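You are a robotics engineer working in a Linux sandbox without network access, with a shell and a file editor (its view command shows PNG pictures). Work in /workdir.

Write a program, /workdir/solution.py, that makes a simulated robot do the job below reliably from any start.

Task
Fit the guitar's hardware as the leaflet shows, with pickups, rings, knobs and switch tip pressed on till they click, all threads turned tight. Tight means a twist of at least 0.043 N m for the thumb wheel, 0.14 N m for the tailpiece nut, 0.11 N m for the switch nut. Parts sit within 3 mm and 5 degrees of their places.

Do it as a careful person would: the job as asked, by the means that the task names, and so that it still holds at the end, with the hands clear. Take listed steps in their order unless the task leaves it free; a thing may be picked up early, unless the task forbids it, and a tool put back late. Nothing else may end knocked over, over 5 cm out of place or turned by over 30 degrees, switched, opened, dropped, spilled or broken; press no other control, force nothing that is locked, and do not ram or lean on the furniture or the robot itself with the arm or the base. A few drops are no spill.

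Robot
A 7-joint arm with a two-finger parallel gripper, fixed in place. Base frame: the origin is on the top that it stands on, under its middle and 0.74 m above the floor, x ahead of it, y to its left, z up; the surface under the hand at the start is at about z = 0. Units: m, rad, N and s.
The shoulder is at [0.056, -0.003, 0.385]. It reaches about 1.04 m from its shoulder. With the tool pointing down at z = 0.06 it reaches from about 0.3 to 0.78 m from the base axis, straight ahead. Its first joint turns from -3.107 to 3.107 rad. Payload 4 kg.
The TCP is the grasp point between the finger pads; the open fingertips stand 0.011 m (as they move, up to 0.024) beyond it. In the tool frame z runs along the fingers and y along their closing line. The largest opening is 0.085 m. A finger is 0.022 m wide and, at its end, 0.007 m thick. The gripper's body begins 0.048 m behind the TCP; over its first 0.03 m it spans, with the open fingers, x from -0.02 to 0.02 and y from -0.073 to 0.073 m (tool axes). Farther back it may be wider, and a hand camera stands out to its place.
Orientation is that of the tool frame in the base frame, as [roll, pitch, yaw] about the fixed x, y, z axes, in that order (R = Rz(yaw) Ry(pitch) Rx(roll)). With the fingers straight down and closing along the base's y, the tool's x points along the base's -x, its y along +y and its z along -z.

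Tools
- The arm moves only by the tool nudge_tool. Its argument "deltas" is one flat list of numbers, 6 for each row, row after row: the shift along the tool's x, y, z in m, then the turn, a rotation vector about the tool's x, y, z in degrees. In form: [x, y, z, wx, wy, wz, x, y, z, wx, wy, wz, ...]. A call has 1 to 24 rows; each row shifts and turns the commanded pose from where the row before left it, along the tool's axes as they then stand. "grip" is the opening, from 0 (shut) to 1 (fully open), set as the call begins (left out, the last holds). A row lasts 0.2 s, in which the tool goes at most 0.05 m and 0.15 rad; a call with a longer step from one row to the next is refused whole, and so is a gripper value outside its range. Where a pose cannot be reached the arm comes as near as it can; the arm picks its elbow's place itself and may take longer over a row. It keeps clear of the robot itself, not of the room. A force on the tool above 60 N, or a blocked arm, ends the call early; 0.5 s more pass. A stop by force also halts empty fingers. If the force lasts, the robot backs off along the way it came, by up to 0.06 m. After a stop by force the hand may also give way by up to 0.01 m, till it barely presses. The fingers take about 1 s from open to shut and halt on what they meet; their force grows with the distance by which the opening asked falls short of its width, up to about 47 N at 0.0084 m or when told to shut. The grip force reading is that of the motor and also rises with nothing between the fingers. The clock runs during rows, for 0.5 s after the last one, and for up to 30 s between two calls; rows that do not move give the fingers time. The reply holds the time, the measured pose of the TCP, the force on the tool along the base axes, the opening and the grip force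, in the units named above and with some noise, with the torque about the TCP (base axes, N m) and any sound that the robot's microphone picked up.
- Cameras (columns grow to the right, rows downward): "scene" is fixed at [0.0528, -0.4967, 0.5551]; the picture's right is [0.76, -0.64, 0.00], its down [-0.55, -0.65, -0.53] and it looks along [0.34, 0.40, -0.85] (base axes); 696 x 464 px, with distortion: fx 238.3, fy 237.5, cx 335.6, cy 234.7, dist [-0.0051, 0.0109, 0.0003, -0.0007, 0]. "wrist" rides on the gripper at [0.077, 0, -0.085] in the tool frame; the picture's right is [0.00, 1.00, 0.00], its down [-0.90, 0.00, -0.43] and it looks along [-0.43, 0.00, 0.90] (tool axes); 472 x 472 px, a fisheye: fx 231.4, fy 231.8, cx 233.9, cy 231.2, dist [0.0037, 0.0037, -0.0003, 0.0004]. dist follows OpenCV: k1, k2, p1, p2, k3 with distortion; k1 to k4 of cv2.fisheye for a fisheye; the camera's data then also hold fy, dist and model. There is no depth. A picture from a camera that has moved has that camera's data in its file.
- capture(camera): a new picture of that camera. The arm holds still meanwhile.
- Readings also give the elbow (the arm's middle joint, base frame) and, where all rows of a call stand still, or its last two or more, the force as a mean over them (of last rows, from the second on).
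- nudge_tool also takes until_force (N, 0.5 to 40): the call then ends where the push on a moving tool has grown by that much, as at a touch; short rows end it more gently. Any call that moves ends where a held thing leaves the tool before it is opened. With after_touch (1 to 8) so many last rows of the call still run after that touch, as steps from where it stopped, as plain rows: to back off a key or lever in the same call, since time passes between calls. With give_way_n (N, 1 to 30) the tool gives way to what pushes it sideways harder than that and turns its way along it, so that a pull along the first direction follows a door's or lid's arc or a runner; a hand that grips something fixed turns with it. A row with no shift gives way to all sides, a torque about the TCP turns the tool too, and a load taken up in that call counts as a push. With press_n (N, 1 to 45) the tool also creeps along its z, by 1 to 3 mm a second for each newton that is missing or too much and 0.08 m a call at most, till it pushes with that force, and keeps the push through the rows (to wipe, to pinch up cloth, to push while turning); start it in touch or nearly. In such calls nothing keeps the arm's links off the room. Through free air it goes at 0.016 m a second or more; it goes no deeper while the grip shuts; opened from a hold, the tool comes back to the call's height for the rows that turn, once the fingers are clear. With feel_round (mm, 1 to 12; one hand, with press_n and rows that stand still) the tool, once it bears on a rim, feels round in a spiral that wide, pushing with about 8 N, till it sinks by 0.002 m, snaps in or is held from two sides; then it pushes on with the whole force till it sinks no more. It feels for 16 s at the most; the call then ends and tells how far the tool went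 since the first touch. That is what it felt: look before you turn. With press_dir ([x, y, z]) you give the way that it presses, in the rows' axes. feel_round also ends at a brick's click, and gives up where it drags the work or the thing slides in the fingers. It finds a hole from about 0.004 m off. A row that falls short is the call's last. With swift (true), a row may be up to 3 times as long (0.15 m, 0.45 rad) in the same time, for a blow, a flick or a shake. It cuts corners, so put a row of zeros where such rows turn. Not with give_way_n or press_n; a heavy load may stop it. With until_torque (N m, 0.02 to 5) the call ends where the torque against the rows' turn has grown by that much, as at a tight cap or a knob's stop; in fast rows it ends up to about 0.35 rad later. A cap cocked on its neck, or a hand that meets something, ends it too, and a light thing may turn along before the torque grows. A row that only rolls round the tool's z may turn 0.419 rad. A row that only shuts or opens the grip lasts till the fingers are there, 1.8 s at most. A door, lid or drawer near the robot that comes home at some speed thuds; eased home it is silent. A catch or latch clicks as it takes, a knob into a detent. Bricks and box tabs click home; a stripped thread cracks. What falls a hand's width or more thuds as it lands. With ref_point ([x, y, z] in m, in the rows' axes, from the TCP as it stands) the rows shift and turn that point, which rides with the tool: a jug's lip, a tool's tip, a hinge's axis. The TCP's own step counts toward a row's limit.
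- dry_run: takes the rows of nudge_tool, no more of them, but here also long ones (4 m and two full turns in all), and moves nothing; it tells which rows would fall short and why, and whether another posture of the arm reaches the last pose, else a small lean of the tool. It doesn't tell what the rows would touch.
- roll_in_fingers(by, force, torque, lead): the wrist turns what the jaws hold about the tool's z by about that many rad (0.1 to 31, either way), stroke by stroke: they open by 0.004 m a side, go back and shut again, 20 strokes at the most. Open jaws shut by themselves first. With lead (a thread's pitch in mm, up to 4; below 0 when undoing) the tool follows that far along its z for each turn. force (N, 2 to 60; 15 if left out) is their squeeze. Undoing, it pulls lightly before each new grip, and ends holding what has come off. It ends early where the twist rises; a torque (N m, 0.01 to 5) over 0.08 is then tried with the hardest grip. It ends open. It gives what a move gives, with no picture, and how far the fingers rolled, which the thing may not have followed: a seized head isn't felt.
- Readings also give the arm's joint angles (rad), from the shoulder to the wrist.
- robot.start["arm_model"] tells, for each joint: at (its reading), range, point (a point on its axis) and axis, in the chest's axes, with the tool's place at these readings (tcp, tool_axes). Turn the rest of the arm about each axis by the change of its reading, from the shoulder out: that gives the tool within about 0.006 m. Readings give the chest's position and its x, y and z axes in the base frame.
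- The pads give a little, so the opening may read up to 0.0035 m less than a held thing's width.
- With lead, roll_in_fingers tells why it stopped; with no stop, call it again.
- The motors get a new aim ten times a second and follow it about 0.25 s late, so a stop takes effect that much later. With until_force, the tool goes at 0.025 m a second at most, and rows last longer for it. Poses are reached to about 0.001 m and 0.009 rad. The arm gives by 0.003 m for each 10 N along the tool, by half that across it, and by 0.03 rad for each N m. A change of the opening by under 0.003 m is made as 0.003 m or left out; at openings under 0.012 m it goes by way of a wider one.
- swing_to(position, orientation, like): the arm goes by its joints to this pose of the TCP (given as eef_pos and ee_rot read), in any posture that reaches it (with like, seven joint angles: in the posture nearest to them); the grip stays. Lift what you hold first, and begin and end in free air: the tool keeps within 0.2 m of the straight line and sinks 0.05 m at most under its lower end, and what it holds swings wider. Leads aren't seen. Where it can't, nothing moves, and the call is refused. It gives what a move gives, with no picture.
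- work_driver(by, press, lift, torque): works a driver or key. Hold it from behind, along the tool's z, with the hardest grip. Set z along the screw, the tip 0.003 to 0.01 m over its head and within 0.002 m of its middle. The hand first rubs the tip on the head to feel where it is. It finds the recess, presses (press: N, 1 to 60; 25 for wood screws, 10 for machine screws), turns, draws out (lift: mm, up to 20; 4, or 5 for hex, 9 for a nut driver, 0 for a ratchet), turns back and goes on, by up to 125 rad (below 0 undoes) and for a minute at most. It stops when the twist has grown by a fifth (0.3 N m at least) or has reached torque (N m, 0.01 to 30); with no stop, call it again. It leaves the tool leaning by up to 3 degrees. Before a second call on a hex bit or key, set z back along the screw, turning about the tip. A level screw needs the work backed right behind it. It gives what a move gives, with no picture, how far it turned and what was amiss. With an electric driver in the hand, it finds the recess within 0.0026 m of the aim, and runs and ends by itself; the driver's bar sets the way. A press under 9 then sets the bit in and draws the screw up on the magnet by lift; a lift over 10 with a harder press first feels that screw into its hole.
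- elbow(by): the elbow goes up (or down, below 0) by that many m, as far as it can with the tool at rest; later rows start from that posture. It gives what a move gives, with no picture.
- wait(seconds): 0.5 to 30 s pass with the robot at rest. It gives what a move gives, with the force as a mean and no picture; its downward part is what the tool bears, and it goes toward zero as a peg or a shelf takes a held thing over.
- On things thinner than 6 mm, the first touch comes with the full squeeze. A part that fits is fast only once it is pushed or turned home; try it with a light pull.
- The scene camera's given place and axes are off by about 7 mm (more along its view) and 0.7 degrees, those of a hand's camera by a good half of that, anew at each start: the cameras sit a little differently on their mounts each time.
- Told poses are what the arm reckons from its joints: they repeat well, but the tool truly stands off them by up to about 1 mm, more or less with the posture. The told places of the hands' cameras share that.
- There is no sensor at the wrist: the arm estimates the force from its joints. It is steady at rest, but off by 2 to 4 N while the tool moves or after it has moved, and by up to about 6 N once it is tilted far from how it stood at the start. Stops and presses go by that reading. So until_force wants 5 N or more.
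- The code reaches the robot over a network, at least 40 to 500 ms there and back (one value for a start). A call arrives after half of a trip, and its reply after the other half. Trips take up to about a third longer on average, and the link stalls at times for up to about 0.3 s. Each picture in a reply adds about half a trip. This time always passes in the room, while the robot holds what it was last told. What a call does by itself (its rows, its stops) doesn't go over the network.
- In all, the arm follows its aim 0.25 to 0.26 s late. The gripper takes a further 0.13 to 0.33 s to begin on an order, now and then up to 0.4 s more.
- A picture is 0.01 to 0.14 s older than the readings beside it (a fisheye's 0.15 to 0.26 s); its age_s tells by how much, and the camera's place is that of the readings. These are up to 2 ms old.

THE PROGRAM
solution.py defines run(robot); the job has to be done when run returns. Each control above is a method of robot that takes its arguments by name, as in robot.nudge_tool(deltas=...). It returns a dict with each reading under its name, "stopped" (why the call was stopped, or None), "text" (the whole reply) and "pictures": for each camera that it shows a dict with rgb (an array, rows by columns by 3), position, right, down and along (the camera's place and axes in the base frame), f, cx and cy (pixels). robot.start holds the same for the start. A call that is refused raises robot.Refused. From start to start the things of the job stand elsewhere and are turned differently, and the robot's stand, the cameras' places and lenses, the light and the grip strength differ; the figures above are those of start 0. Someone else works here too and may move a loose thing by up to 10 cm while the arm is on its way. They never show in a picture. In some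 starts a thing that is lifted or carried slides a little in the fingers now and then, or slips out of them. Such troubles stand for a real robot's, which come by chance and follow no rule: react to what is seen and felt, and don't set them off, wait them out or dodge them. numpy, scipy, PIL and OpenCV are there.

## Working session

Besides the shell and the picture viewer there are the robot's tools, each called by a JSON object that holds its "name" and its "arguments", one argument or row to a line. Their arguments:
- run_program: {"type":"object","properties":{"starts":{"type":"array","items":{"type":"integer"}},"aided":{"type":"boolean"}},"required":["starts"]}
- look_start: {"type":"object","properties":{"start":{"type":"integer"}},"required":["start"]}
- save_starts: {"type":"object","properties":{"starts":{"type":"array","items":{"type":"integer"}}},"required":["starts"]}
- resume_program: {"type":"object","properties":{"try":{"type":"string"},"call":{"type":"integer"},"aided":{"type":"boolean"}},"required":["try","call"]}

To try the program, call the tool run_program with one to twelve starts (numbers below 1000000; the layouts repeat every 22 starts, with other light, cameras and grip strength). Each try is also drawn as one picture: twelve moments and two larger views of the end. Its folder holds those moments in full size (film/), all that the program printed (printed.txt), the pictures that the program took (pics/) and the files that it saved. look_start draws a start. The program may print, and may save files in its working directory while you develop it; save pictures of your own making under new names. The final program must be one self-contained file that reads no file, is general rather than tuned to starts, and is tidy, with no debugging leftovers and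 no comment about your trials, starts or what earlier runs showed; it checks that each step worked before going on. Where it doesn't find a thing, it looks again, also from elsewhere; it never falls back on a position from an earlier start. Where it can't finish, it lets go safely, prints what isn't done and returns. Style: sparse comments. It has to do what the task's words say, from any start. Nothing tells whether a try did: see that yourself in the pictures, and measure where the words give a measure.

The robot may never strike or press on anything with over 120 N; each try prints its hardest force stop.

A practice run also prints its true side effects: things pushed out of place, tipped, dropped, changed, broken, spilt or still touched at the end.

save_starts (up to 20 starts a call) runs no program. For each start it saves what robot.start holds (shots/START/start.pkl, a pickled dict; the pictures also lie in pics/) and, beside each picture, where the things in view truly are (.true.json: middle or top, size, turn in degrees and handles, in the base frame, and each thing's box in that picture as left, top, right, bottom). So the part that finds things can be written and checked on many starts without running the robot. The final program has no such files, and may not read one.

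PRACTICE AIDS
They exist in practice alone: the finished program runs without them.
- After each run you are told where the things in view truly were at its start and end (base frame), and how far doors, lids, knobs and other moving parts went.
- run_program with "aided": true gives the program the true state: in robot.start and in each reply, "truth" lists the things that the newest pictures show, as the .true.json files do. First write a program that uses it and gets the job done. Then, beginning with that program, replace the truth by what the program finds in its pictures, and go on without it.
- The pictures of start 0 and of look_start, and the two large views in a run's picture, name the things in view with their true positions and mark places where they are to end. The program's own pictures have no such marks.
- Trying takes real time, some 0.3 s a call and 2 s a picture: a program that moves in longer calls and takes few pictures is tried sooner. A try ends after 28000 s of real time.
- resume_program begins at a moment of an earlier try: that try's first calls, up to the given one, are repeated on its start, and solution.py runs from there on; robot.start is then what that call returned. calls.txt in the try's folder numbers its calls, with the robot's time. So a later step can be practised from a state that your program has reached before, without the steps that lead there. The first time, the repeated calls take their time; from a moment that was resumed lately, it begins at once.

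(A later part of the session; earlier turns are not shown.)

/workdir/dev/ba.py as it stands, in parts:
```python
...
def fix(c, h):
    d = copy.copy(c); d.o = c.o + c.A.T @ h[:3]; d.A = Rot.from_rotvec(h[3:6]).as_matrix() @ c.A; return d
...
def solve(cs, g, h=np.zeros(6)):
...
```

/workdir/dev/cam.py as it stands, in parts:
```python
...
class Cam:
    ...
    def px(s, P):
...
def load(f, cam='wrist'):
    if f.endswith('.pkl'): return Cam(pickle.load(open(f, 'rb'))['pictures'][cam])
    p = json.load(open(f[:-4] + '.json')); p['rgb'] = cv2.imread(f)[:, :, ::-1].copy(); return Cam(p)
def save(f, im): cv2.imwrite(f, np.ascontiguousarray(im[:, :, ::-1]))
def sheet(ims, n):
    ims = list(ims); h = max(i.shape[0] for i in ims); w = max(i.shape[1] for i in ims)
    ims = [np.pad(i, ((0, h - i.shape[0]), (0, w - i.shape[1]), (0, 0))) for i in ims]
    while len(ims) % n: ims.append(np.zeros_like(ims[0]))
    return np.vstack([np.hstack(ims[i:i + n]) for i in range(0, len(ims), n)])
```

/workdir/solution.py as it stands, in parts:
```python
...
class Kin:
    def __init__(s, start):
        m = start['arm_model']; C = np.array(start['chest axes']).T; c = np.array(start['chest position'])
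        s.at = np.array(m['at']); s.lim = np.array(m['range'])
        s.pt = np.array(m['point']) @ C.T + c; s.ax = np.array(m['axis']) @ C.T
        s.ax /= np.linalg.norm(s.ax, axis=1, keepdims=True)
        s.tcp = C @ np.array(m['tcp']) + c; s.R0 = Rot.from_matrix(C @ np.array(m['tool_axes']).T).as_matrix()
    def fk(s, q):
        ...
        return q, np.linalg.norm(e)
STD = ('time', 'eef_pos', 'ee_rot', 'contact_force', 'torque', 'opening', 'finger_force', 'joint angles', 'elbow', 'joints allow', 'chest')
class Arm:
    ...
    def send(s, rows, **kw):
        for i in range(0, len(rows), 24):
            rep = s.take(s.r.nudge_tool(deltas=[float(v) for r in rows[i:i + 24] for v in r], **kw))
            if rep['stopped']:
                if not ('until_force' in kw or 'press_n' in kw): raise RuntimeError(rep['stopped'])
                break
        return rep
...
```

View /workdir/tmp/a.png

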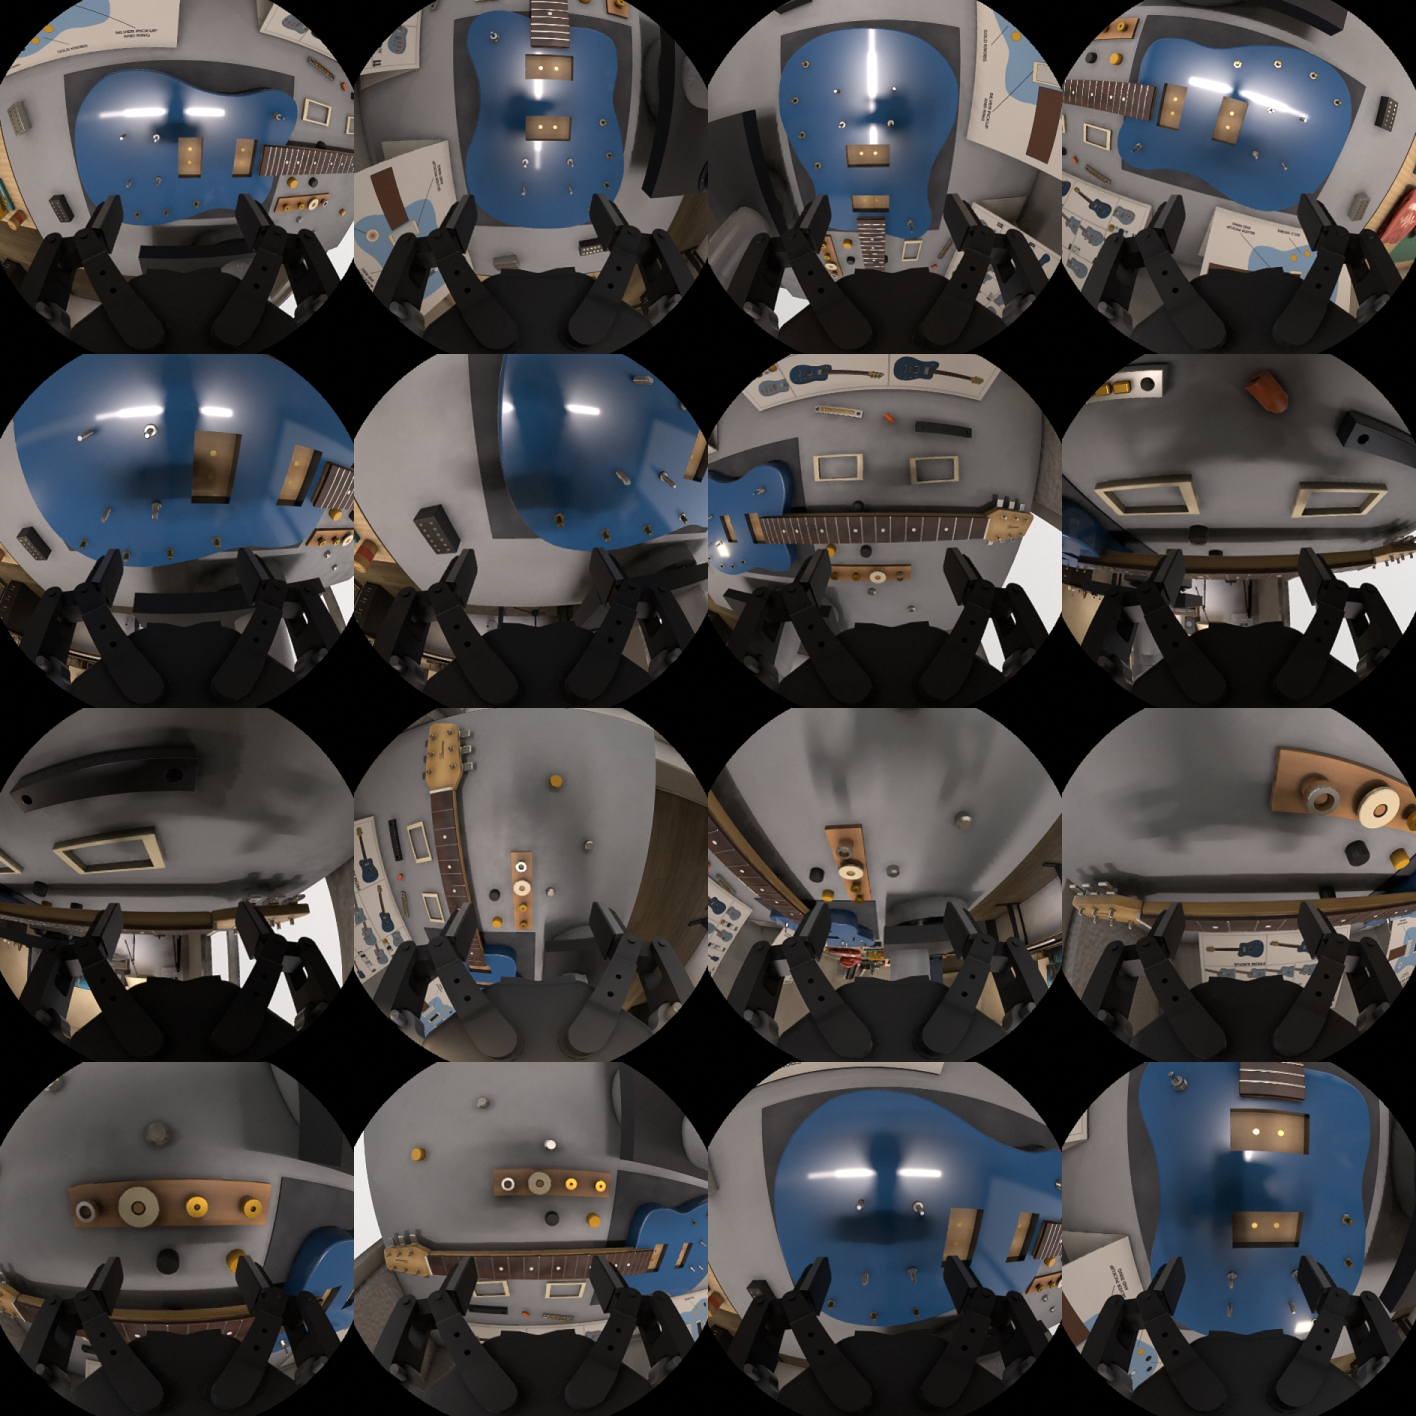

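```bash
cd /workdir; cat > /tmp/v.py <<'E'
import sys; sys.path.insert(0,'/workdir/dev')
from cam import *
from ba import fix
import glob
x=np.load('/workdir/dev/h1.npy')
cs=[fix(load(f),x) for f in sorted(glob.glob('/workdir/runs/005_start1/g*.pkl'))]
def ortho(c,z,u0,u1,v0,v1,res):
    U,Vv=np.meshgrid(np.arange(u0,u1,res),np.arange(v0,v1,res),indexing='ij')
    P=np.stack([x[6]+U/1000,x[7]+Vv/1000,0*U+z/1000],-1); m=c.px(P).astype(np.float32)
    im=cv2.remap(c.rgb,m[...,0],m[...,1],cv2.INTER_CUBIC)
    im=np.clip(255*(im/255.)**.7,0,255).astype(np.uint8)
    for u in range(-400,400,50):
        i=int((u-u0)/res)
        if 0<=i<im.shape[0]: im[i,::3]=(255,255,0); cv2.putText(im,str(u),(2,i-2),0,.4,(255,0,0))
    for v in range(-800,600,50):
        j=int((v-v0)/res)
        if 0<=j<im.shape[1]: im[::3,j]=(255,255,0); cv2.putText(im,str(v),(j+2,12),0,.4,(255,0,0))
    return im
a=ortho(cs[0],43,-260,260,-200,400,.8); b=ortho(cs[10],43,-260,260,-200,400,.8)
c=ortho(cs[23],55,-100,100,-750,0,.5)
save('/workdir/tmp/a.png',np.vstack([np.hstack([a,b]),c]))
E
python /tmp/v.py
```

```text
(no output)
```

View /workdir/tmp/a.png

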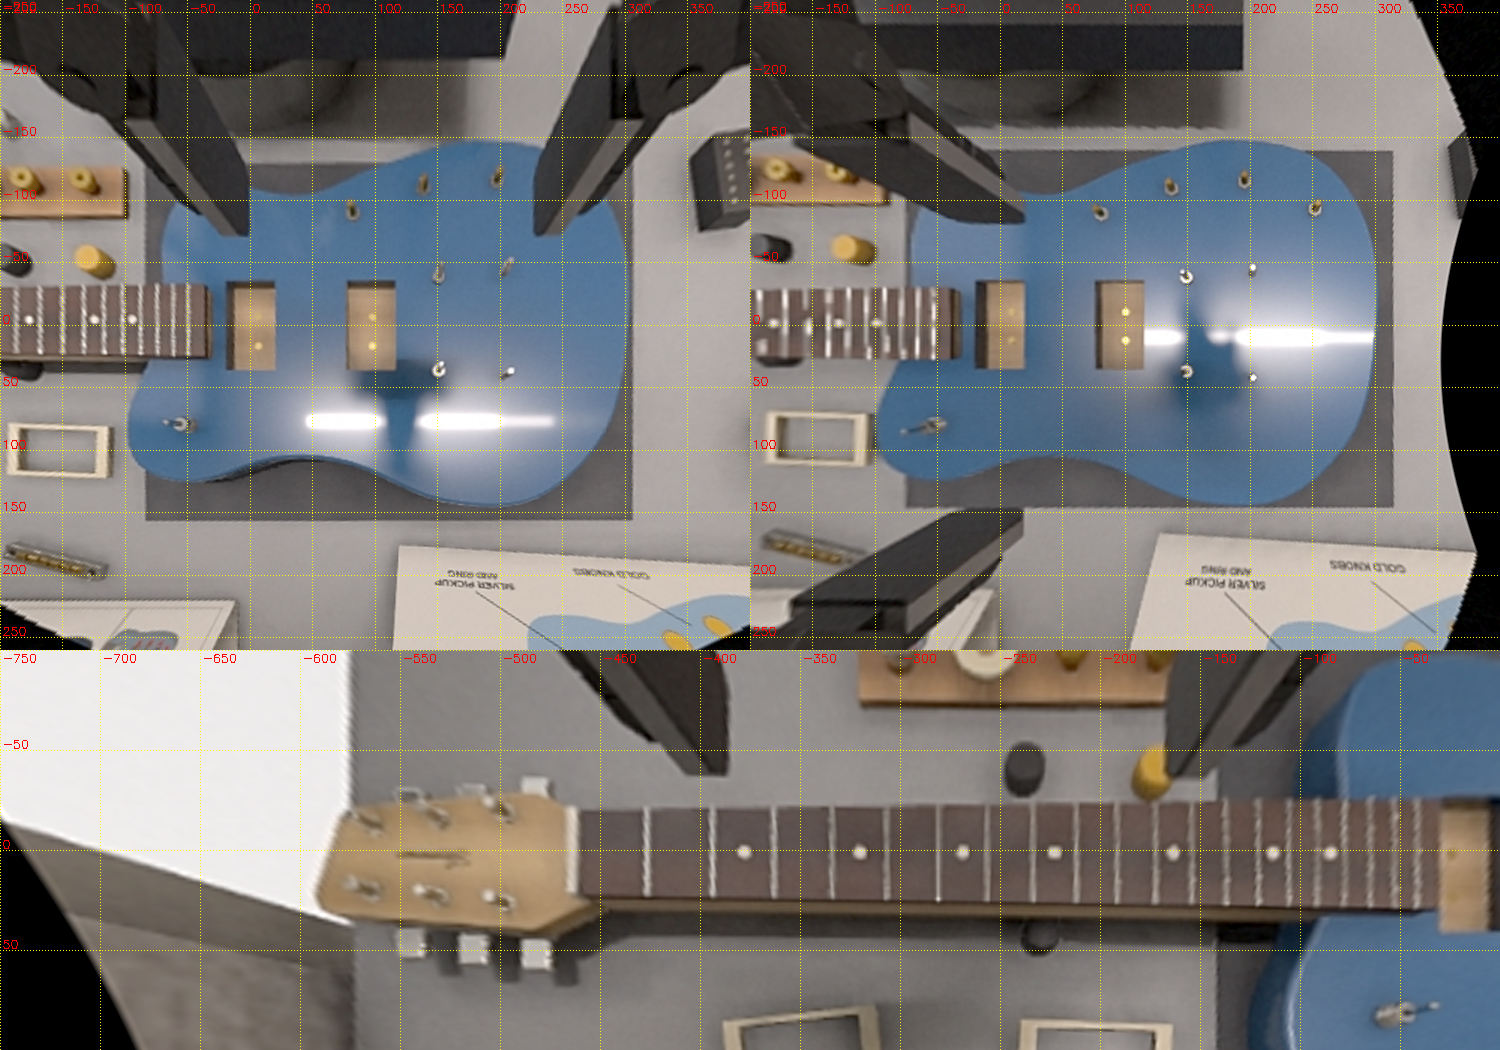

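```bash
cd /workdir; cat > /tmp/v.py <<'E'
import sys; sys.path.insert(0,'/workdir/dev')
from cam import *
from ba import fix
import glob
x=np.load('/workdir/dev/h1.npy')
cs=[fix(load(f),x) for f in sorted(glob.glob('/workdir/runs/005_start1/g*.pkl'))]
# carve the top outline: a cell is body if blue in every view that sees it
U,Vv=np.meshgrid(np.arange(-200,200,.5),np.arange(-150,350,.5),indexing='ij')
P=np.stack([x[6]+U/1000,x[7]+Vv/1000,0*U+.042],-1)
st=[]
for c in cs[:24]+[cs[30]]:
    m=c.px(P).astype(np.float32); im=cv2.remap(c.rgb,m[...,0],m[...,1],cv2.INTER_LINEAR).astype(float)
    b=(im[...,2]-im[...,0])/(im[...,2]+im[...,0]+10)
    ok=(m[...,1]<245)&(np.hypot(m[...,0]-234,m[...,1]-231)<225)&(im.max(-1)<200)
    st.append(np.where(ok,b,np.nan))
q=np.nanpercentile(np.array(st),35,axis=0); mk=(np.nan_to_num(q)>.16).astype(np.uint8)
mk=cv2.morphologyEx(mk,cv2.MORPH_CLOSE,np.ones((9,9)))
k=max(cv2.findContours(mk,cv2.RETR_EXTERNAL,cv2.CHAIN_APPROX_NONE)[0],key=len)
a=cv2.approxPolyDP(k,2.5,True)[:,0]; print([(round(-200+p[1]*.5),round(-150+p[0]*.5)) for p in a])
im=np.dstack([np.clip(np.nan_to_num(q)*500,0,255)]*3).astype(np.uint8); cv2.polylines(im,[a],True,(255,0,0))
save('/workdir/tmp/a.png',im)
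E
python /tmp/v.py 2>/dev/null
```

```text
[(-93, 289), (-118, 272), (-134, 253), (-145, 224), (-148, 196), (-147, 164), (-144, 148), (-122, 86), (-108, 58), (-105, 45), (-104, 31), (-111, -12), (-109, -36), (-105, -51), (-97, -61), (-79, -68), (-65, -71), (-38, -69), (-34, -67), (-34, -40), (-29, -32), (-20, -28), (-8, -28), (-6, -26), (20, -26), (32, -38), (32, -44), (29, -46), (28, -54), (32, -56), (32, -80), (34, -83), (55, -93), (72, -98), (90, -98), (106, -94), (110, -92), (117, -84), (120, -76), (124, -59), (123, -34), (108, 12), (106, 46), (110, 78), (136, 137), (142, 165), (144, 182), (144, 206), (142, 219), (134, 238), (114, 262), (96, 277), (84, 285), (54, 296), (16, 301), (-34, 302), (-66, 298)]
```

View /workdir/tmp/a.png

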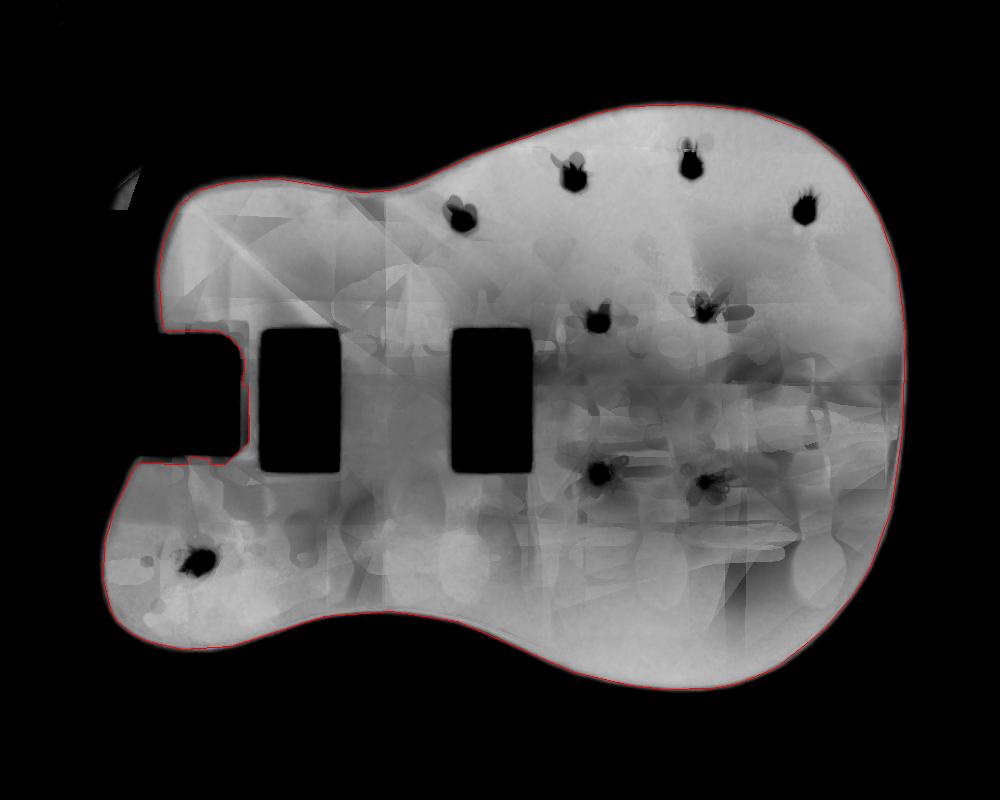

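```bash
mkdir -p /workdir/src; cd /workdir
cat > src/a_base.py <<'E'
"""Fits the hardware of an electric guitar. Lengths are in mm, angles in rad."""
import math

import cv2
import numpy as np
from scipy import ndimage
from scipy.optimize import least_squares
from scipy.spatial.transform import Rotation

PI = math.pi
UP = np.array([0.0, 0.0, 1.0])
FLIP = np.diag([-1.0, 1.0, -1.0])


class Trouble(Exception):
    """A step did not go as planned."""


def vec(*values):
    return np.array(values, float)


def wrap(angle, period=2 * PI):
    return (angle + period / 2) % period - period / 2


def rotation(vector):
    return cv2.Rodrigues(np.array(vector, float))[0]


def rotvec(matrix):
    return Rotation.from_matrix(matrix).as_rotvec()


def spin(yaw):
    c, s = math.cos(yaw), math.sin(yaw)
    return np.array([[c, -s, 0], [s, c, 0], [0, 0, 1.0]])


def heading(yaw):
    return vec(math.cos(yaw), math.sin(yaw), 0)


def bearing(direction):
    return math.atan2(direction[1], direction[0])


def at_height(point, z):
    return vec(point[0], point[1], z)


def apart(a, b):
    return math.hypot(a[0] - b[0], a[1] - b[1])


def pointing(yaw, lean=0.0, side=0.0):
    """Tool axes. Yaw runs from the camera to the fingers; a lean lowers the camera."""
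    return spin(yaw) @ rotation([0, -lean, 0]) @ rotation([side, 0, 0]) @ FLIP


def attitude(axes):
    yaw, pitch, side = Rotation.from_matrix(axes @ FLIP).as_euler("ZYX")
    return yaw, -pitch, side


def overhang(opening):
    """How far the fingertips stand beyond the TCP."""
    return np.interp(opening, [0, 12, 25, 40, 60, 85], [23.8, 24.4, 23.9, 22.4, 18.7, 10.9])
E
cat > src/b_arm.py <<'E'
class Chain:
    """The arm's kinematics."""

    def __init__(self, start):
        model, chest = start["arm_model"], np.array(start["chest axes"]).T
        origin = np.array(start["chest position"])
        self.at, self.limits = np.array(model["at"]), np.array(model["range"])
        self.points = (np.array(model["point"]) @ chest.T + origin) * 1000
        self.axes = np.array(model["axis"]) @ chest.T
        self.axes /= np.linalg.norm(self.axes, axis=1, keepdims=True)
        self.tcp = (chest @ np.array(model["tcp"]) + origin) * 1000
        self.tool = rotation(rotvec(chest @ np.array(model["tool_axes"]).T))
        self.shoulder = self.points[0]
        self.hand = np.linalg.norm(self.tcp - self.points[5])

    def forward(self, joints):
        turn, shift, points, axes = np.eye(3), np.zeros(3), [], []
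        for point, axis, angle in zip(self.points, self.axes, joints - self.at):
            points.append(turn @ point + shift)
            axes.append(turn @ axis)
            step = rotation(axes[-1] * angle)
            turn, shift = step @ turn, step @ (shift - points[-1]) + points[-1]
        return turn @ self.tcp + shift, turn @ self.tool, np.array(points), np.array(axes)

    def polar(self, tcp, axes):
        """The wrist's radius and bearing about the first joint, and the hand's angles."""
        wrist = tcp - self.hand * axes[:, 2] - self.shoulder
        yaw, lean, side = attitude(axes)
        return vec(math.hypot(*wrist[:2]), bearing(wrist), tcp[2],
                   wrap(yaw - bearing(wrist) - PI), lean, side)

    def from_polar(self, radius, azimuth, z, roll, lean, side):
        axes = pointing(roll + azimuth + PI, lean, side)
        return at_height(self.shoulder + radius * heading(azimuth) + self.hand * axes[:, 2], z), axes

    def span(self, tcp, axes):
        return np.linalg.norm(tcp - self.hand * axes[:, 2] - self.shoulder)

    def posture(self, tcp, axes):
        """Joint angles with the elbow up, or None if the pose is not well within reach."""
        if not 250 < self.span(tcp, axes) < 710:
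            return None
        _, azimuth, _, roll, _, _ = self.polar(tcp, axes)
        joints = vec(azimuth, 0.3, 0, 1.9, 0, 0.95, roll)
        for _ in range(30):
            place, turn, points, hinges = self.forward(joints)
            error = np.r_[tcp - place, 300 * rotvec(axes @ turn.T)]
            if np.linalg.norm(error) < 0.5:
                room = np.minimum(joints - self.limits[:, 0], self.limits[:, 1] - joints)
                fine = (room > [0.3, 0.1, 0, 0.01, 1.5, 0.1, 0.15]).all() and joints[5] > 0.2
                return joints if fine and abs(roll) < 2.9 else None
            jacobian = np.r_[np.cross(hinges, place - points).T, 300 * hinges.T]
            jacobian[:, 2] = 0
            step = jacobian.T @ np.linalg.solve(jacobian @ jacobian.T + 10 * np.eye(6), error)
            joints = joints + step * min(1, 0.5 / np.abs(step).max())
        return None


class Arm:
    """Moves the tool to poses in the base frame and keeps its latest readings."""

    STILL = [0.0] * 6

    def __init__(self, robot):
        self.robot, self.chain = robot, Chain(robot.start)
        self.mount = np.zeros(6)
        self.read(robot.start)

    def read(self, reply, keep_aim=False):
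        self.text, self.stopped = reply.get("text", ""), reply.get("stopped")
        self.tcp = np.array(reply["eef_pos"]) * 1000
        self.axes = Rotation.from_euler("xyz", reply["ee_rot"]).as_matrix()
        self.opening, self.force = reply["opening"] * 1000, np.array(reply["contact_force"])
        self.joints = np.array(reply["joint angles"])
        if not keep_aim:
            self.aim = self.tcp, self.axes

    def call(self, name, keep_aim=False, **arguments):
        try:
            self.read(getattr(self.robot, name)(**arguments), keep_aim)
        except self.robot.Refused as refusal:
            raise Trouble(f"{name} was refused: {refusal}") from None

    def send(self, rows, **options):
        for first in range(0, len(rows), 24):
            deltas = [float(value) for row in rows[first:first + 24] for value in row]
            self.call("nudge_tool", deltas=deltas, **options)
            if self.stopped:
                break

    def rows(self, poses, step):
        (tcp, axes), rows = self.aim, []
        for goal, goal_axes in poses:
            turn = rotvec(axes.T @ goal_axes)
            count = max(1, math.ceil(max(np.linalg.norm(goal - tcp) / step, np.linalg.norm(turn) / 0.145)))
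            for _ in range(count):
                rows.append([*(axes.T @ (goal - tcp) / count / 1000), *np.degrees(turn / count)])
                axes = axes @ rotation(turn / count)
            tcp = goal
        return rows

    def follow(self, poses, step=48, rest=0, **options):
        self.send(self.rows(poses, step) + [self.STILL] * rest, **options)
        if not self.stopped:
            self.aim = poses[-1]
        elif "until_force" not in options:
            raise Trouble(f"the arm was stopped: {self.stopped}")

    def move(self, tcp, axes=None, **options):
        self.follow([(np.array(tcp, float), self.aim[1] if axes is None else axes)], **options)

    def settle(self, tcp, axes):
        """Goes to a pose and takes out what the joints' friction leaves."""
        self.move(tcp, axes, step=20, rest=2)
        for _ in range(5):
            if (apart(self.tcp, tcp) < 0.35 and abs(self.tcp[2] - tcp[2]) < 0.7
                    and np.linalg.norm(rotvec(self.axes.T @ axes)) < 0.008):
                break
            if np.linalg.norm(self.tcp - tcp) > 5:
                raise Trouble("the hand did not get to its place")
            self.aim = self.tcp, self.axes
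            self.move(tcp, axes, rest=2)
        self.aim = self.tcp, self.axes

    def arc(self, start, end):
        """Poses that lead round the base from one pose to another."""
        a, b = self.chain.polar(*start), self.chain.polar(*end)
        count = 1 + int(np.max(np.abs(b - a) / [32, 32 / max(a[0], b[0]), 32, 0.1, 0.08, 0.08]))
        return [self.chain.from_polar(*(a + (b - a) * i / count)) for i in range(1, count + 1)]

    def grip(self, opening):
        aim = self.aim
        self.send([self.STILL], grip=float(np.clip(opening / 85, 0, 1)))
        self.aim = aim

    def look(self):
        self.call("wait", keep_aim=True, seconds=0.5)
        return View(self.robot.capture(camera="wrist")["pictures"]["wrist"], self.opening, self.mount)
E
cat > src/c_view.py <<'E'
class View:
    """A picture of the hand's fisheye camera; mount corrects the camera's told pose."""

    def __init__(self, picture, opening, mount):
        self.rgb, self.opening = np.asarray(picture["rgb"], np.uint8), opening
        self.told = (np.array(picture["position"]) * 1000,
                     np.array([picture["right"], picture["down"], picture["along"]], float))
        self.focal = vec(picture["f"], picture.get("fy", picture["f"]))
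        self.centre = vec(picture["cx"], picture["cy"])
        self.bend = np.r_[np.array(picture["dist"], float)[3::-1], 1]
        self.remount(mount)

    def remount(self, mount):
        place, axes = self.told
        self.place, self.axes = place + axes.T @ mount[:3], rotation(mount[3:] / 1000) @ axes

    def pixels(self, points):
        local = (points - self.place) @ self.axes.T
        radius = np.hypot(local[..., 0], local[..., 1]) + 1e-9
        angle = np.arctan2(radius, local[..., 2])
        scale = angle * np.polyval(self.bend, angle ** 2) / radius
        return local[..., :2] * scale[..., None] * self.focal + self.centre

    def rays(self, pixels):
        flat = (pixels - self.centre) / self.focal
        radius = angle = np.linalg.norm(flat, axis=-1, keepdims=True) + 1e-9
        for _ in range(3):
            angle = radius / np.polyval(self.bend, angle ** 2)
        return np.concatenate([flat / radius * np.sin(angle), np.cos(angle)], -1) @ self.axes

    def shows(self, pixels):
        """Which pixels lie in the lens circle and clear of the fingers."""
        x, y = pixels[..., 0] - self.centre[0], pixels[..., 1] - self.centre[1]
        between = (np.abs(x) < self.opening - 35) & (y < 100)
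        return (np.hypot(x, y) < 226) & ((y < (12 if self.opening > 80 else 0)) | between)

    def plan(self, points):
        """The colours at a grid of points, and which of them are in view."""
        pixels = self.pixels(points).astype(np.float32)
        return cv2.remap(self.rgb, pixels, None, cv2.INTER_LINEAR).astype(np.float32), self.shows(pixels)


def grid(centre, half, step, z=0.0):
    x, y = np.meshgrid(*(np.arange(-half, half + step / 2, step) + c for c in centre[:2]))
    return np.dstack([x, y, np.full_like(x, z)])


def blueness(rgb):
    return (rgb[..., 2] - rgb[..., 0]) / (rgb[..., 2] + rgb[..., 0] + 10)
E
cat > src/d_guitar.py <<'E'
# The guitar's own frame: origin in the neck cavity, x across the body, y toward the tail.
TOP = 43.2
OUTLINE = vec((-34, -68), (-72, -70), (-99, -60), (-111, -25), (-104, 35), (-110, 62), (-144, 148),
              (-148, 200), (-134, 253), (-93, 289), (-34, 302), (16, 301), (70, 291), (114, 262),
              (142, 219), (144, 175), (136, 137), (110, 78), (106, 30), (123, -34), (121, -75),
              (106, -94), (72, -98), (34, -83))
CAVITY, CAVITIES = (71.5, 39.5), (0.0, 96.0)


def rectangle(length, width):
    return vec((-1, -1), (1, -1), (1, 1), (-1, 1)) * [length / 2, width / 2]


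def spot_guitar(views):
    """The rough pose (x, y, yaw) of the blue body, or None."""
    step, points = 5.0, grid((250, 0), 900, 5.0, TOP)
    votes, seen = np.zeros(points.shape[:2], np.float32), np.zeros(points.shape[:2], np.float32)
    for view in views:
        rgb, shown = view.plan(points)
        shown &= rgb.min(-1) < 170
        votes += shown * np.where(blueness(rgb) > 0.13, 1, -1)
        seen += shown
    votes /= np.maximum(seen, 1)
    best = 0.0, None
    for yaw in np.radians(np.arange(0, 360, 3)):
        def cells(shape):
            return np.round((shape @ spin(yaw)[:2, :2].T / step + 70) * 16).astype(np.int32)
        body = cv2.fillPoly(np.zeros((141, 141), np.uint8), [cells(OUTLINE)], 1, shift=4)
        pattern = 2.0 * body - cv2.dilate(body, np.ones((11, 11)))
        for y in CAVITIES:
            cv2.fillPoly(pattern, [cells(rectangle(*CAVITY) + [0, y])], -4, shift=4)
        match = cv2.filter2D(votes, -1, pattern / np.abs(pattern).sum(), borderType=cv2.BORDER_CONSTANT)
        _, score, _, (column, row) = cv2.minMaxLoc(match)
        best = max(best, (score, (*points[row, column, :2], wrap(yaw))), key=lambda pair: pair[0])
    return vec(*best[1]) if best[0] > 0.6 else None
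E
cat > dev/build.py <<'E'
import sys,glob
src='\n\n'.join(open(f).read().rstrip('\n')+'\n' for f in sorted(glob.glob('/workdir/src/*.py')))
for t in sys.argv[1:]: src+='\n\n'+open('/workdir/dev/'+t).read()
open('/workdir/solution.py','w').write(src)
open('/workdir/dev/sol.py','w').write('\n\n'.join(open(f).read().rstrip('\n')+'\n' for f in sorted(glob.glob('/workdir/src/*.py'))))
E
python dev/build.py; cat > /tmp/v.py <<'E'
import sys,time,pickle; sys.path.insert(0,'/workdir/dev')
from sol import *
for s in range(22):
    d=pickle.load(open(f'/workdir/shots/{s}/start.pkl','rb'))
    t=time.time(); g=spot_guitar([View(d['pictures']['wrist'],85,np.zeros(6))]); print(s,g,round(time.time()-t,2))
c=Chain(d); print(c.shoulder,c.hand)
for r in (240,250,255,300,500,650,700):
    t=time.time(); print(r,c.posture(vec(60+r,0,65),pointing(PI)),time.time()-t)
E
python /tmp/v.py
```

```text
0 [300. -35.   0.] 0.64
1 None 0.64
2 None 0.64
3 None 0.63
4 None 0.62
5 None 0.63
6 None 0.62
7 None 0.61
8 None 0.65
9 None 0.68
10 None 0.69
11 None 0.68
12 None 0.68
13 [305. -85.   0.] 0.68
14 [300. -85.   0.] 0.67
15 None 0.66
16 None 0.66
17 None 0.67
18 None 0.7
19 None 0.67
20 None 0.66
21 None 0.67
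[ 6.000e+01 -1.000e-01  2.565e+02] 309.50012924068386
240 None 0.0017342567443847656
250 None 0.0010852813720703125
255 None 0.0009615421295166016
300 None 0.0007827281951904297
500 [-2.63297272e-03  9.15337146e-01  0.00000000e+00  1.66867590e+00
 -2.52058038e-04  5.57569482e-01  2.82923013e-03] 0.0007717609405517578
650 [-2.02168676e-03  1.17229521e+00  0.00000000e+00  9.83357942e-01
 -1.84323897e-04  9.85929490e-01  2.10964132e-03] 0.0009982585906982422
700 [-1.87725732e-03  1.31856509e+00  0.00000000e+00  6.27693997e-01
 -1.72424079e-04  1.19532446e+00  1.93256204e-03] 0.0011591911315917969
```

```bash
cd /workdir; sed -i 's/self.shoulder = self.points\[0\]/self.shoulder = at_height(self.points[0], self.points[1][2])/' src/b_arm.py
cat > dev/t_collect.py <<'E'
import pickle
def run(robot):
    arm = Arm(robot); ch = arm.chain; data = []; truth = {}
    def shot(tag, **kw):
        arm.call("wait", keep_aim=True, seconds=0.5)
        rep = robot.capture(camera="wrist"); pic = dict(rep["pictures"]["wrist"])
        v = View(pic, arm.opening, arm.mount)
        pic["rgb"] = cv2.imencode(".png", np.asarray(pic["rgb"], np.uint8))[1]
        data.append(dict(tag=tag, pic=pic, opening=arm.opening, truth=rep.get("truth"), tcp=arm.tcp, axes=arm.axes, **kw))
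        for t in rep.get("truth", []):
            truth[(t["name"], round(t["centre"][0] * 100), round(t["centre"][1] * 100))] = t
        return v
    def travel(p, R):
        z = max(p[2], 170)
        if arm.aim[0][2] < 165: arm.move(at_height(arm.aim[0], 170))
        arm.follow(arm.arc(arm.aim, (at_height(p, z), R)), grip=1)
        if z > p[2]: arm.move(p)
    def inward(p): return bearing(ch.shoulder - p)
    views = []; g = None
    for az in (0, -.8, .8, -1.6, 1.6):
        p = at_height(ch.shoulder + 250 * heading(az), 380)
        travel(p, pointing(az + PI)); views.append(shot("find")); g = spot_guitar(views)
        if g is not None: break
    print("guitar", g)
    def W(u, v, z): return at_height(g, 0) + spin(g[2]) @ vec(u, v, z)
    def above(c, yaws, tag, leans=(0, .1, .2, .3), off=(77, 0, -85), **kw):
        for lean in leans:
            for yaw in yaws:
                R = pointing(yaw, lean); p = c - R @ vec(*off)
                if ch.posture(p, R) is not None:
                    travel(p, R); return shot(tag, **kw)
        print("no view", tag, c.round())
    for dy, u, v, z in [(PI, 90, 48, 300), (PI, 70, 48, 205), (PI / 2, 40, 30, 205), (PI / 2, 40, 20, 300), (.5, -20, 60, 300), (.5, -10, 60, 205), (-PI / 2, 40, 80, 205), (-PI / 2, 40, 110, 300)]:
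        above(W(u, v, z), [g[2] + dy + d for d in (0, .3, -.3, .6, -.6, -1)], "cal")
    for u, v in [(130, 150), (130, 400), (-60, 420), (-250, 400), (-100, 180), (-100, -50), (130, -100), (130, -330), (100, -540), (-110, -480), (-110, -260), (-300, -250), (-300, -480)]:
        c = W(u, v, 320); above(c, [inward(c) + d for d in (0, .5, -.5, 1, -1, 1.5, -1.5, 2, -2, 2.5, -2.5)], "survey")
    for u, v in [(150, -170), (150, -400), (-150, -400), (-150, -170)]:
        c = W(u, v, 190); y = g[2] + (PI if u > 0 else 0)
        above(c, [y + d for d in (0, .4, -.4, .8, -.8, 1.2, -1.2, 1.6, -1.6)], "under", leans=(.25, 0))
    parts = [t for t in truth.values() if t["centre"][2] < .04 and max(t["size"]) < .12]
    parts.sort(key=lambda t: bearing(np.array(t["centre"]) * 1000 - ch.shoulder))
    print(len(parts), sorted(t["name"] for t in truth.values() if t not in parts))
    for t in parts:
        c = np.array(t["centre"]) * 1000
        above(c, [inward(c) + d for d in (0, .5, -.5, 1, -1)], "close", off=(60, 0, 115), part=t, leans=(0, .1, .2, .3, .4))
        above(c, [inward(c) + d for d in (1.3, -1.3, 1.8, -1.8, .8, -.8)], "close", off=(5, 0, 115), part=t, leans=(0, .1, .2, .3, .4))
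    arm.move(at_height(arm.aim[0], 200))
    pickle.dump(dict(g=g, data=data, truth=list(truth.values())), open("data.pkl", "wb"))
    print(len(data), arm.joints)
E
python dev/build.py t_collect.py
```

```text
(no output)
```

{"name": "run_program", "arguments": {
  "starts": [5,20],
  "aided": true
}}

```text
start 5: the program ran to its end; ended at 444 s after 289 calls; force stops 0; side effects: none; picture: runs/014_start5/film.png
truly, at the start (base frame, m): guitar bridge middle [0.502, -0.355, 0.006], turned 21.0 degrees; guitar tailpiece middle [0.49, -0.675, 0.006], turned 14.0 degrees; switch plate middle [0.168, -0.535, 0.018], turned 90.0 degrees; guitar pickup middle [0.356, 0.129, 0.013], turned 98.0 degrees; pickup ring middle [0.403, -0.47, 0.004], turned -2.0 degrees; guitar pickup middle [0.154, 0.129, 0.013], turned 47.0 degrees; pickup ring middle [0.499, -0.484, 0.004], turned -3.0 degrees; thumb wheel middle [0.168, -0.435, 0.019], turned -90.0 degrees; tailpiece nut middle [0.048, -0.652, 0.007], turned -83.0 degrees; thumb wheel middle [0.168, -0.485, 0.019], turned -90.0 degrees; tailpiece nut middle [0.008, -0.602, 0.007], turned -156.0 degrees; volume knob middle [0.233, -0.435, 0.008], turned -90.0 degrees; volume knob middle [0.089, -0.732, 0.008], turned -64.0 degrees; tone knob middle [0.247, -0.505, 0.008], turned -52.0 degrees; tone knob middle [0.003, -0.514, 0.008], turned -178.0 degrees; switch nut middle [0.168, -0.585, 0.02], turned -90.0 degrees
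truly, at the end (base frame, m): guitar bridge middle [0.502, -0.355, 0.006], turned 21.0 degrees; guitar tailpiece middle [0.49, -0.675, 0.006], turned 14.0 degrees; switch plate middle [0.168, -0.535, 0.018], turned 90.0 degrees; guitar pickup middle [0.356, 0.129, 0.013], turned 98.0 degrees; pickup ring middle [0.403, -0.47, 0.004], turned -2.0 degrees; guitar pickup middle [0.154, 0.129, 0.013], turned 47.0 degrees; pickup ring middle [0.499, -0.484, 0.004], turned -3.0 degrees; tailpiece nut middle [0.008, -0.602, 0.007], turned -156.0 degrees; volume knob middle [0.233, -0.435, 0.008], turned -90.0 degrees; volume knob middle [0.089, -0.732, 0.008], turned -64.0 degrees; tone knob middle [0.247, -0.505, 0.008], turned -52.0 degrees; tone knob middle [0.003, -0.514, 0.008], turned -178.0 degrees; shaker middle [0.113, 0.34, 0.031], turned -90.0 degrees; cassette middle [0.163, 0.433, 0.035], turned -2.0 degrees; kazoo middle [0.188, 0.377, 0.013], turned 3.0 degrees; merch box middle [0.168, 0.55, 0.025], turned -90.0 degrees
guitar [ 300. -275.    0.]
no view survey [ 400. -815.  320.]
20 ['electric guitar', 'guitar leaflet', 'guitar plan', 'merch box']
no view close [  89. -732.    8.]
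no view close [ 490. -675.    6.]
no view close [ 490. -675.    6.]
65 [ 0.796  0.562 -0.819  2.105  0.625  0.73   0.677]

start 20: the program crashed; ended at 173 s after 114 calls; force stops 1, the hardest at 74 N; side effects: wj guitar plan is still touched; picture: runs/014_start20/film.png
truly, at the start (base frame, m): guitar bridge middle [0.63, 0.061, 0.006], turned 61.0 degrees; guitar tailpiece middle [0.715, -0.021, 0.006], turned 49.0 degrees; switch plate middle [0.497, -0.26, 0.018], turned 135.0 degrees; guitar pickup middle [0.05, 0.258, 0.013], turned 86.0 degrees; pickup ring middle [0.617, -0.047, 0.004], turned 43.0 degrees; guitar pickup middle [0.185, 0.334, 0.013], turned 49.0 degrees; pickup ring middle [0.741, -0.159, 0.004], turned 51.0 degrees; thumb wheel middle [0.439, -0.196, 0.015], turned -42.0 degrees; tailpiece nut middle [0.523, -0.474, 0.007], turned 163.0 degrees; thumb wheel middle [0.462, -0.224, 0.019], turned -45.0 degrees; tailpiece nut middle [0.42, -0.318, 0.007], turned -102.0 degrees; volume knob middle [0.472, -0.143, 0.008], turned -45.0 degrees; volume knob middle [0.328, -0.355, 0.008], turned 15.0 degrees; tone knob middle [0.608, -0.155, 0.008], turned -50.0 degrees; tone knob middle [0.858, -0.146, 0.008], turned 48.0 degrees; switch nut middle [0.532, -0.294, 0.02], turned -48.0 degrees
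truly, at the end (base frame, m): guitar bridge middle [0.63, 0.061, 0.006], turned 61.0 degrees; guitar tailpiece middle [0.715, -0.021, 0.006], turned 49.0 degrees; switch plate middle [0.497, -0.26, 0.018], turned 135.0 degrees; pickup ring middle [0.617, -0.047, 0.004], turned 43.0 degrees; guitar pickup middle [0.185, 0.334, 0.013], turned 49.0 degrees; pickup ring middle [0.741, -0.159, 0.004], turned 51.0 degrees; thumb wheel middle [0.439, -0.196, 0.015], turned -42.0 degrees; tailpiece nut middle [0.523, -0.474, 0.007], turned 163.0 degrees; thumb wheel middle [0.462, -0.224, 0.019], turned -45.0 degrees; tailpiece nut middle [0.42, -0.318, 0.007], turned -102.0 degrees; volume knob middle [0.472, -0.143, 0.008], turned -45.0 degrees; volume knob middle [0.328, -0.355, 0.008], turned 15.0 degrees; tone knob middle [0.858, -0.146, 0.008], turned 48.0 degrees; switch nut middle [0.532, -0.294, 0.02], turned -48.0 degrees; switch tip middle [0.65, -0.347, 0.01], turned -20.0 degrees; guitar plan middle [0.506, 0.447, 0.145], turned -45.0 degrees
guitar [415.          25.           0.78539816]
no view survey [ 868. -286.  320.]
17 ['electric guitar', 'folded band t-shirt']
Traceback (most recent call last):
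  File "solution.py", line 344, in run
    above(c, [inward(c) + d for d in (1.3, -1.3, 1.8, -1.8, .8, -.8)], "close", off=(5, 0, 115), part=t, leans=(0, .1, .2, .3, .4))
    ~~~~~^^^^^^^^^^^^^^^^^^^^^^^^^^^^^^^^^^^^^^^^^^^^^^^^^^^^^^^^^^^^^^^^^^^^^^^^^^^^^^^^^^^^^^^^^^^^^^^^^^^^^^^^^^^^^^^^^^^^^^^^^^
  File "solution.py", line 329, in above
    travel(p, R); return shot(tag, **kw)
    ~~~~~~^^^^^^
  File "solution.py", line 315, in travel
    if z > p[2]: arm.move(p)
                 ~~~~~~~~^^^
  File "solution.py", line 180, in move
    self.follow([(np.array(tcp, float), self.aim[1] if axes is None else axes)], **options)
    ~~~~~~~~~~~^^^^^^^^^^^^^^^^^^^^^^^^^^^^^^^^^^^^^^^^^^^^^^^^^^^^^^^^^^^^^^^^^^^^^^^^^^^^
  File "solution.py", line 177, in follow
    raise Trouble(f"the arm was stopped: {self.stopped}")
<run_path>.Trouble: the arm was stopped: stopped in row 1: the force on the tool passed its limit at 74 N (the readings are from after the stop); the commanded pose is now the measured one
```

View /workdir/runs/014_start20/film.png

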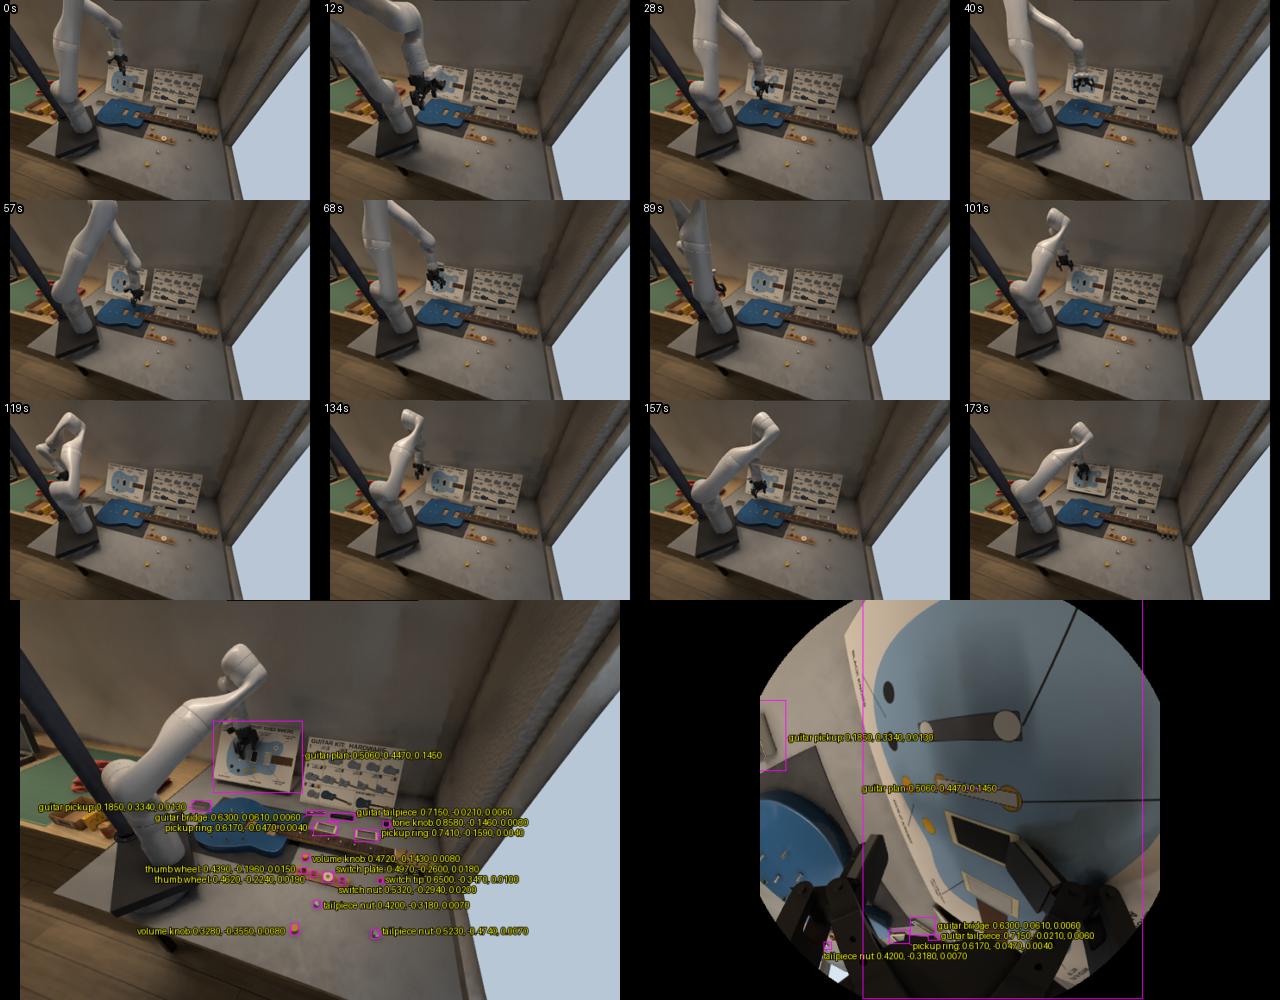

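```bash
cd /workdir; cat > dev/ds.py <<'E'
import sys,pickle,glob,json; sys.path.insert(0,'/workdir/dev')
from sol import *
from cam import save,sheet
np.set_printoptions(suppress=True,linewidth=170,precision=2)
def loadset(s):
    d=pickle.load(open(sorted(glob.glob(f'/workdir/runs/*_start{s}/data.pkl'))[-1],'rb'))
    for e in d['data']:
        p=dict(e['pic']); p['rgb']=cv2.imdecode(p['rgb'],1); e['view']=View(p,e['opening'],np.zeros(6))
    return d
def tagged(d,*tags): return [e['view'] for e in d['data'] if e['tag'] in tags]
def gam(im,g=.75): return np.clip(255*(np.clip(im,0,255)/255.)**g,0,255).astype(np.uint8)
E
cat > /tmp/v.py <<'E'
import sys; sys.path.insert(0,'/workdir/dev')
from ds import *
d=loadset(5)
for t in d['truth']:
    if max(t['size'])>.12: print({k:v for k,v in t.items() if k!='box'})
save('/workdir/tmp/a.png',sheet([cv2.resize(v.rgb,(354,354),interpolation=cv2.INTER_AREA) for v in tagged(d,'survey','under')],4))
E
python /tmp/v.py
```

```text
{'name': 'electric guitar', 'centre': [0.301, -0.428, 0.037], 'size': [0.907, 0.296, 0.068], 'yaw': -90.0, 'tilt': 0, 'foot_top_z': [0.003, 0.071]}
{'name': 'guitar plan', 'centre': [0.591, -0.057, 0.133], 'size': [0.42, 0.193, 0.265], 'yaw': -93.0, 'tilt': 0, 'foot_top_z': [0.0, 0.265]}
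{'name': 'guitar leaflet', 'centre': [0.637, -0.52, 0.133], 'size': [0.42, 0.193, 0.265], 'yaw': -90.0, 'tilt': 0, 'foot_top_z': [0.0, 0.265]}
{'name': 'merch box', 'centre': [0.168, 0.55, 0.025], 'size': [0.15, 0.14, 0.05], 'yaw': -90.0, 'tilt': 0, 'foot_top_z': [0.0, 0.05]}
{'name': 'folded band t-shirt', 'centre': [0.398, 0.473, 0.031], 'size': [0.215, 0.244, 0.021], 'yaw': -89.0, 'tilt': 0, 'foot_top_z': [0.019, 0.043]}
```

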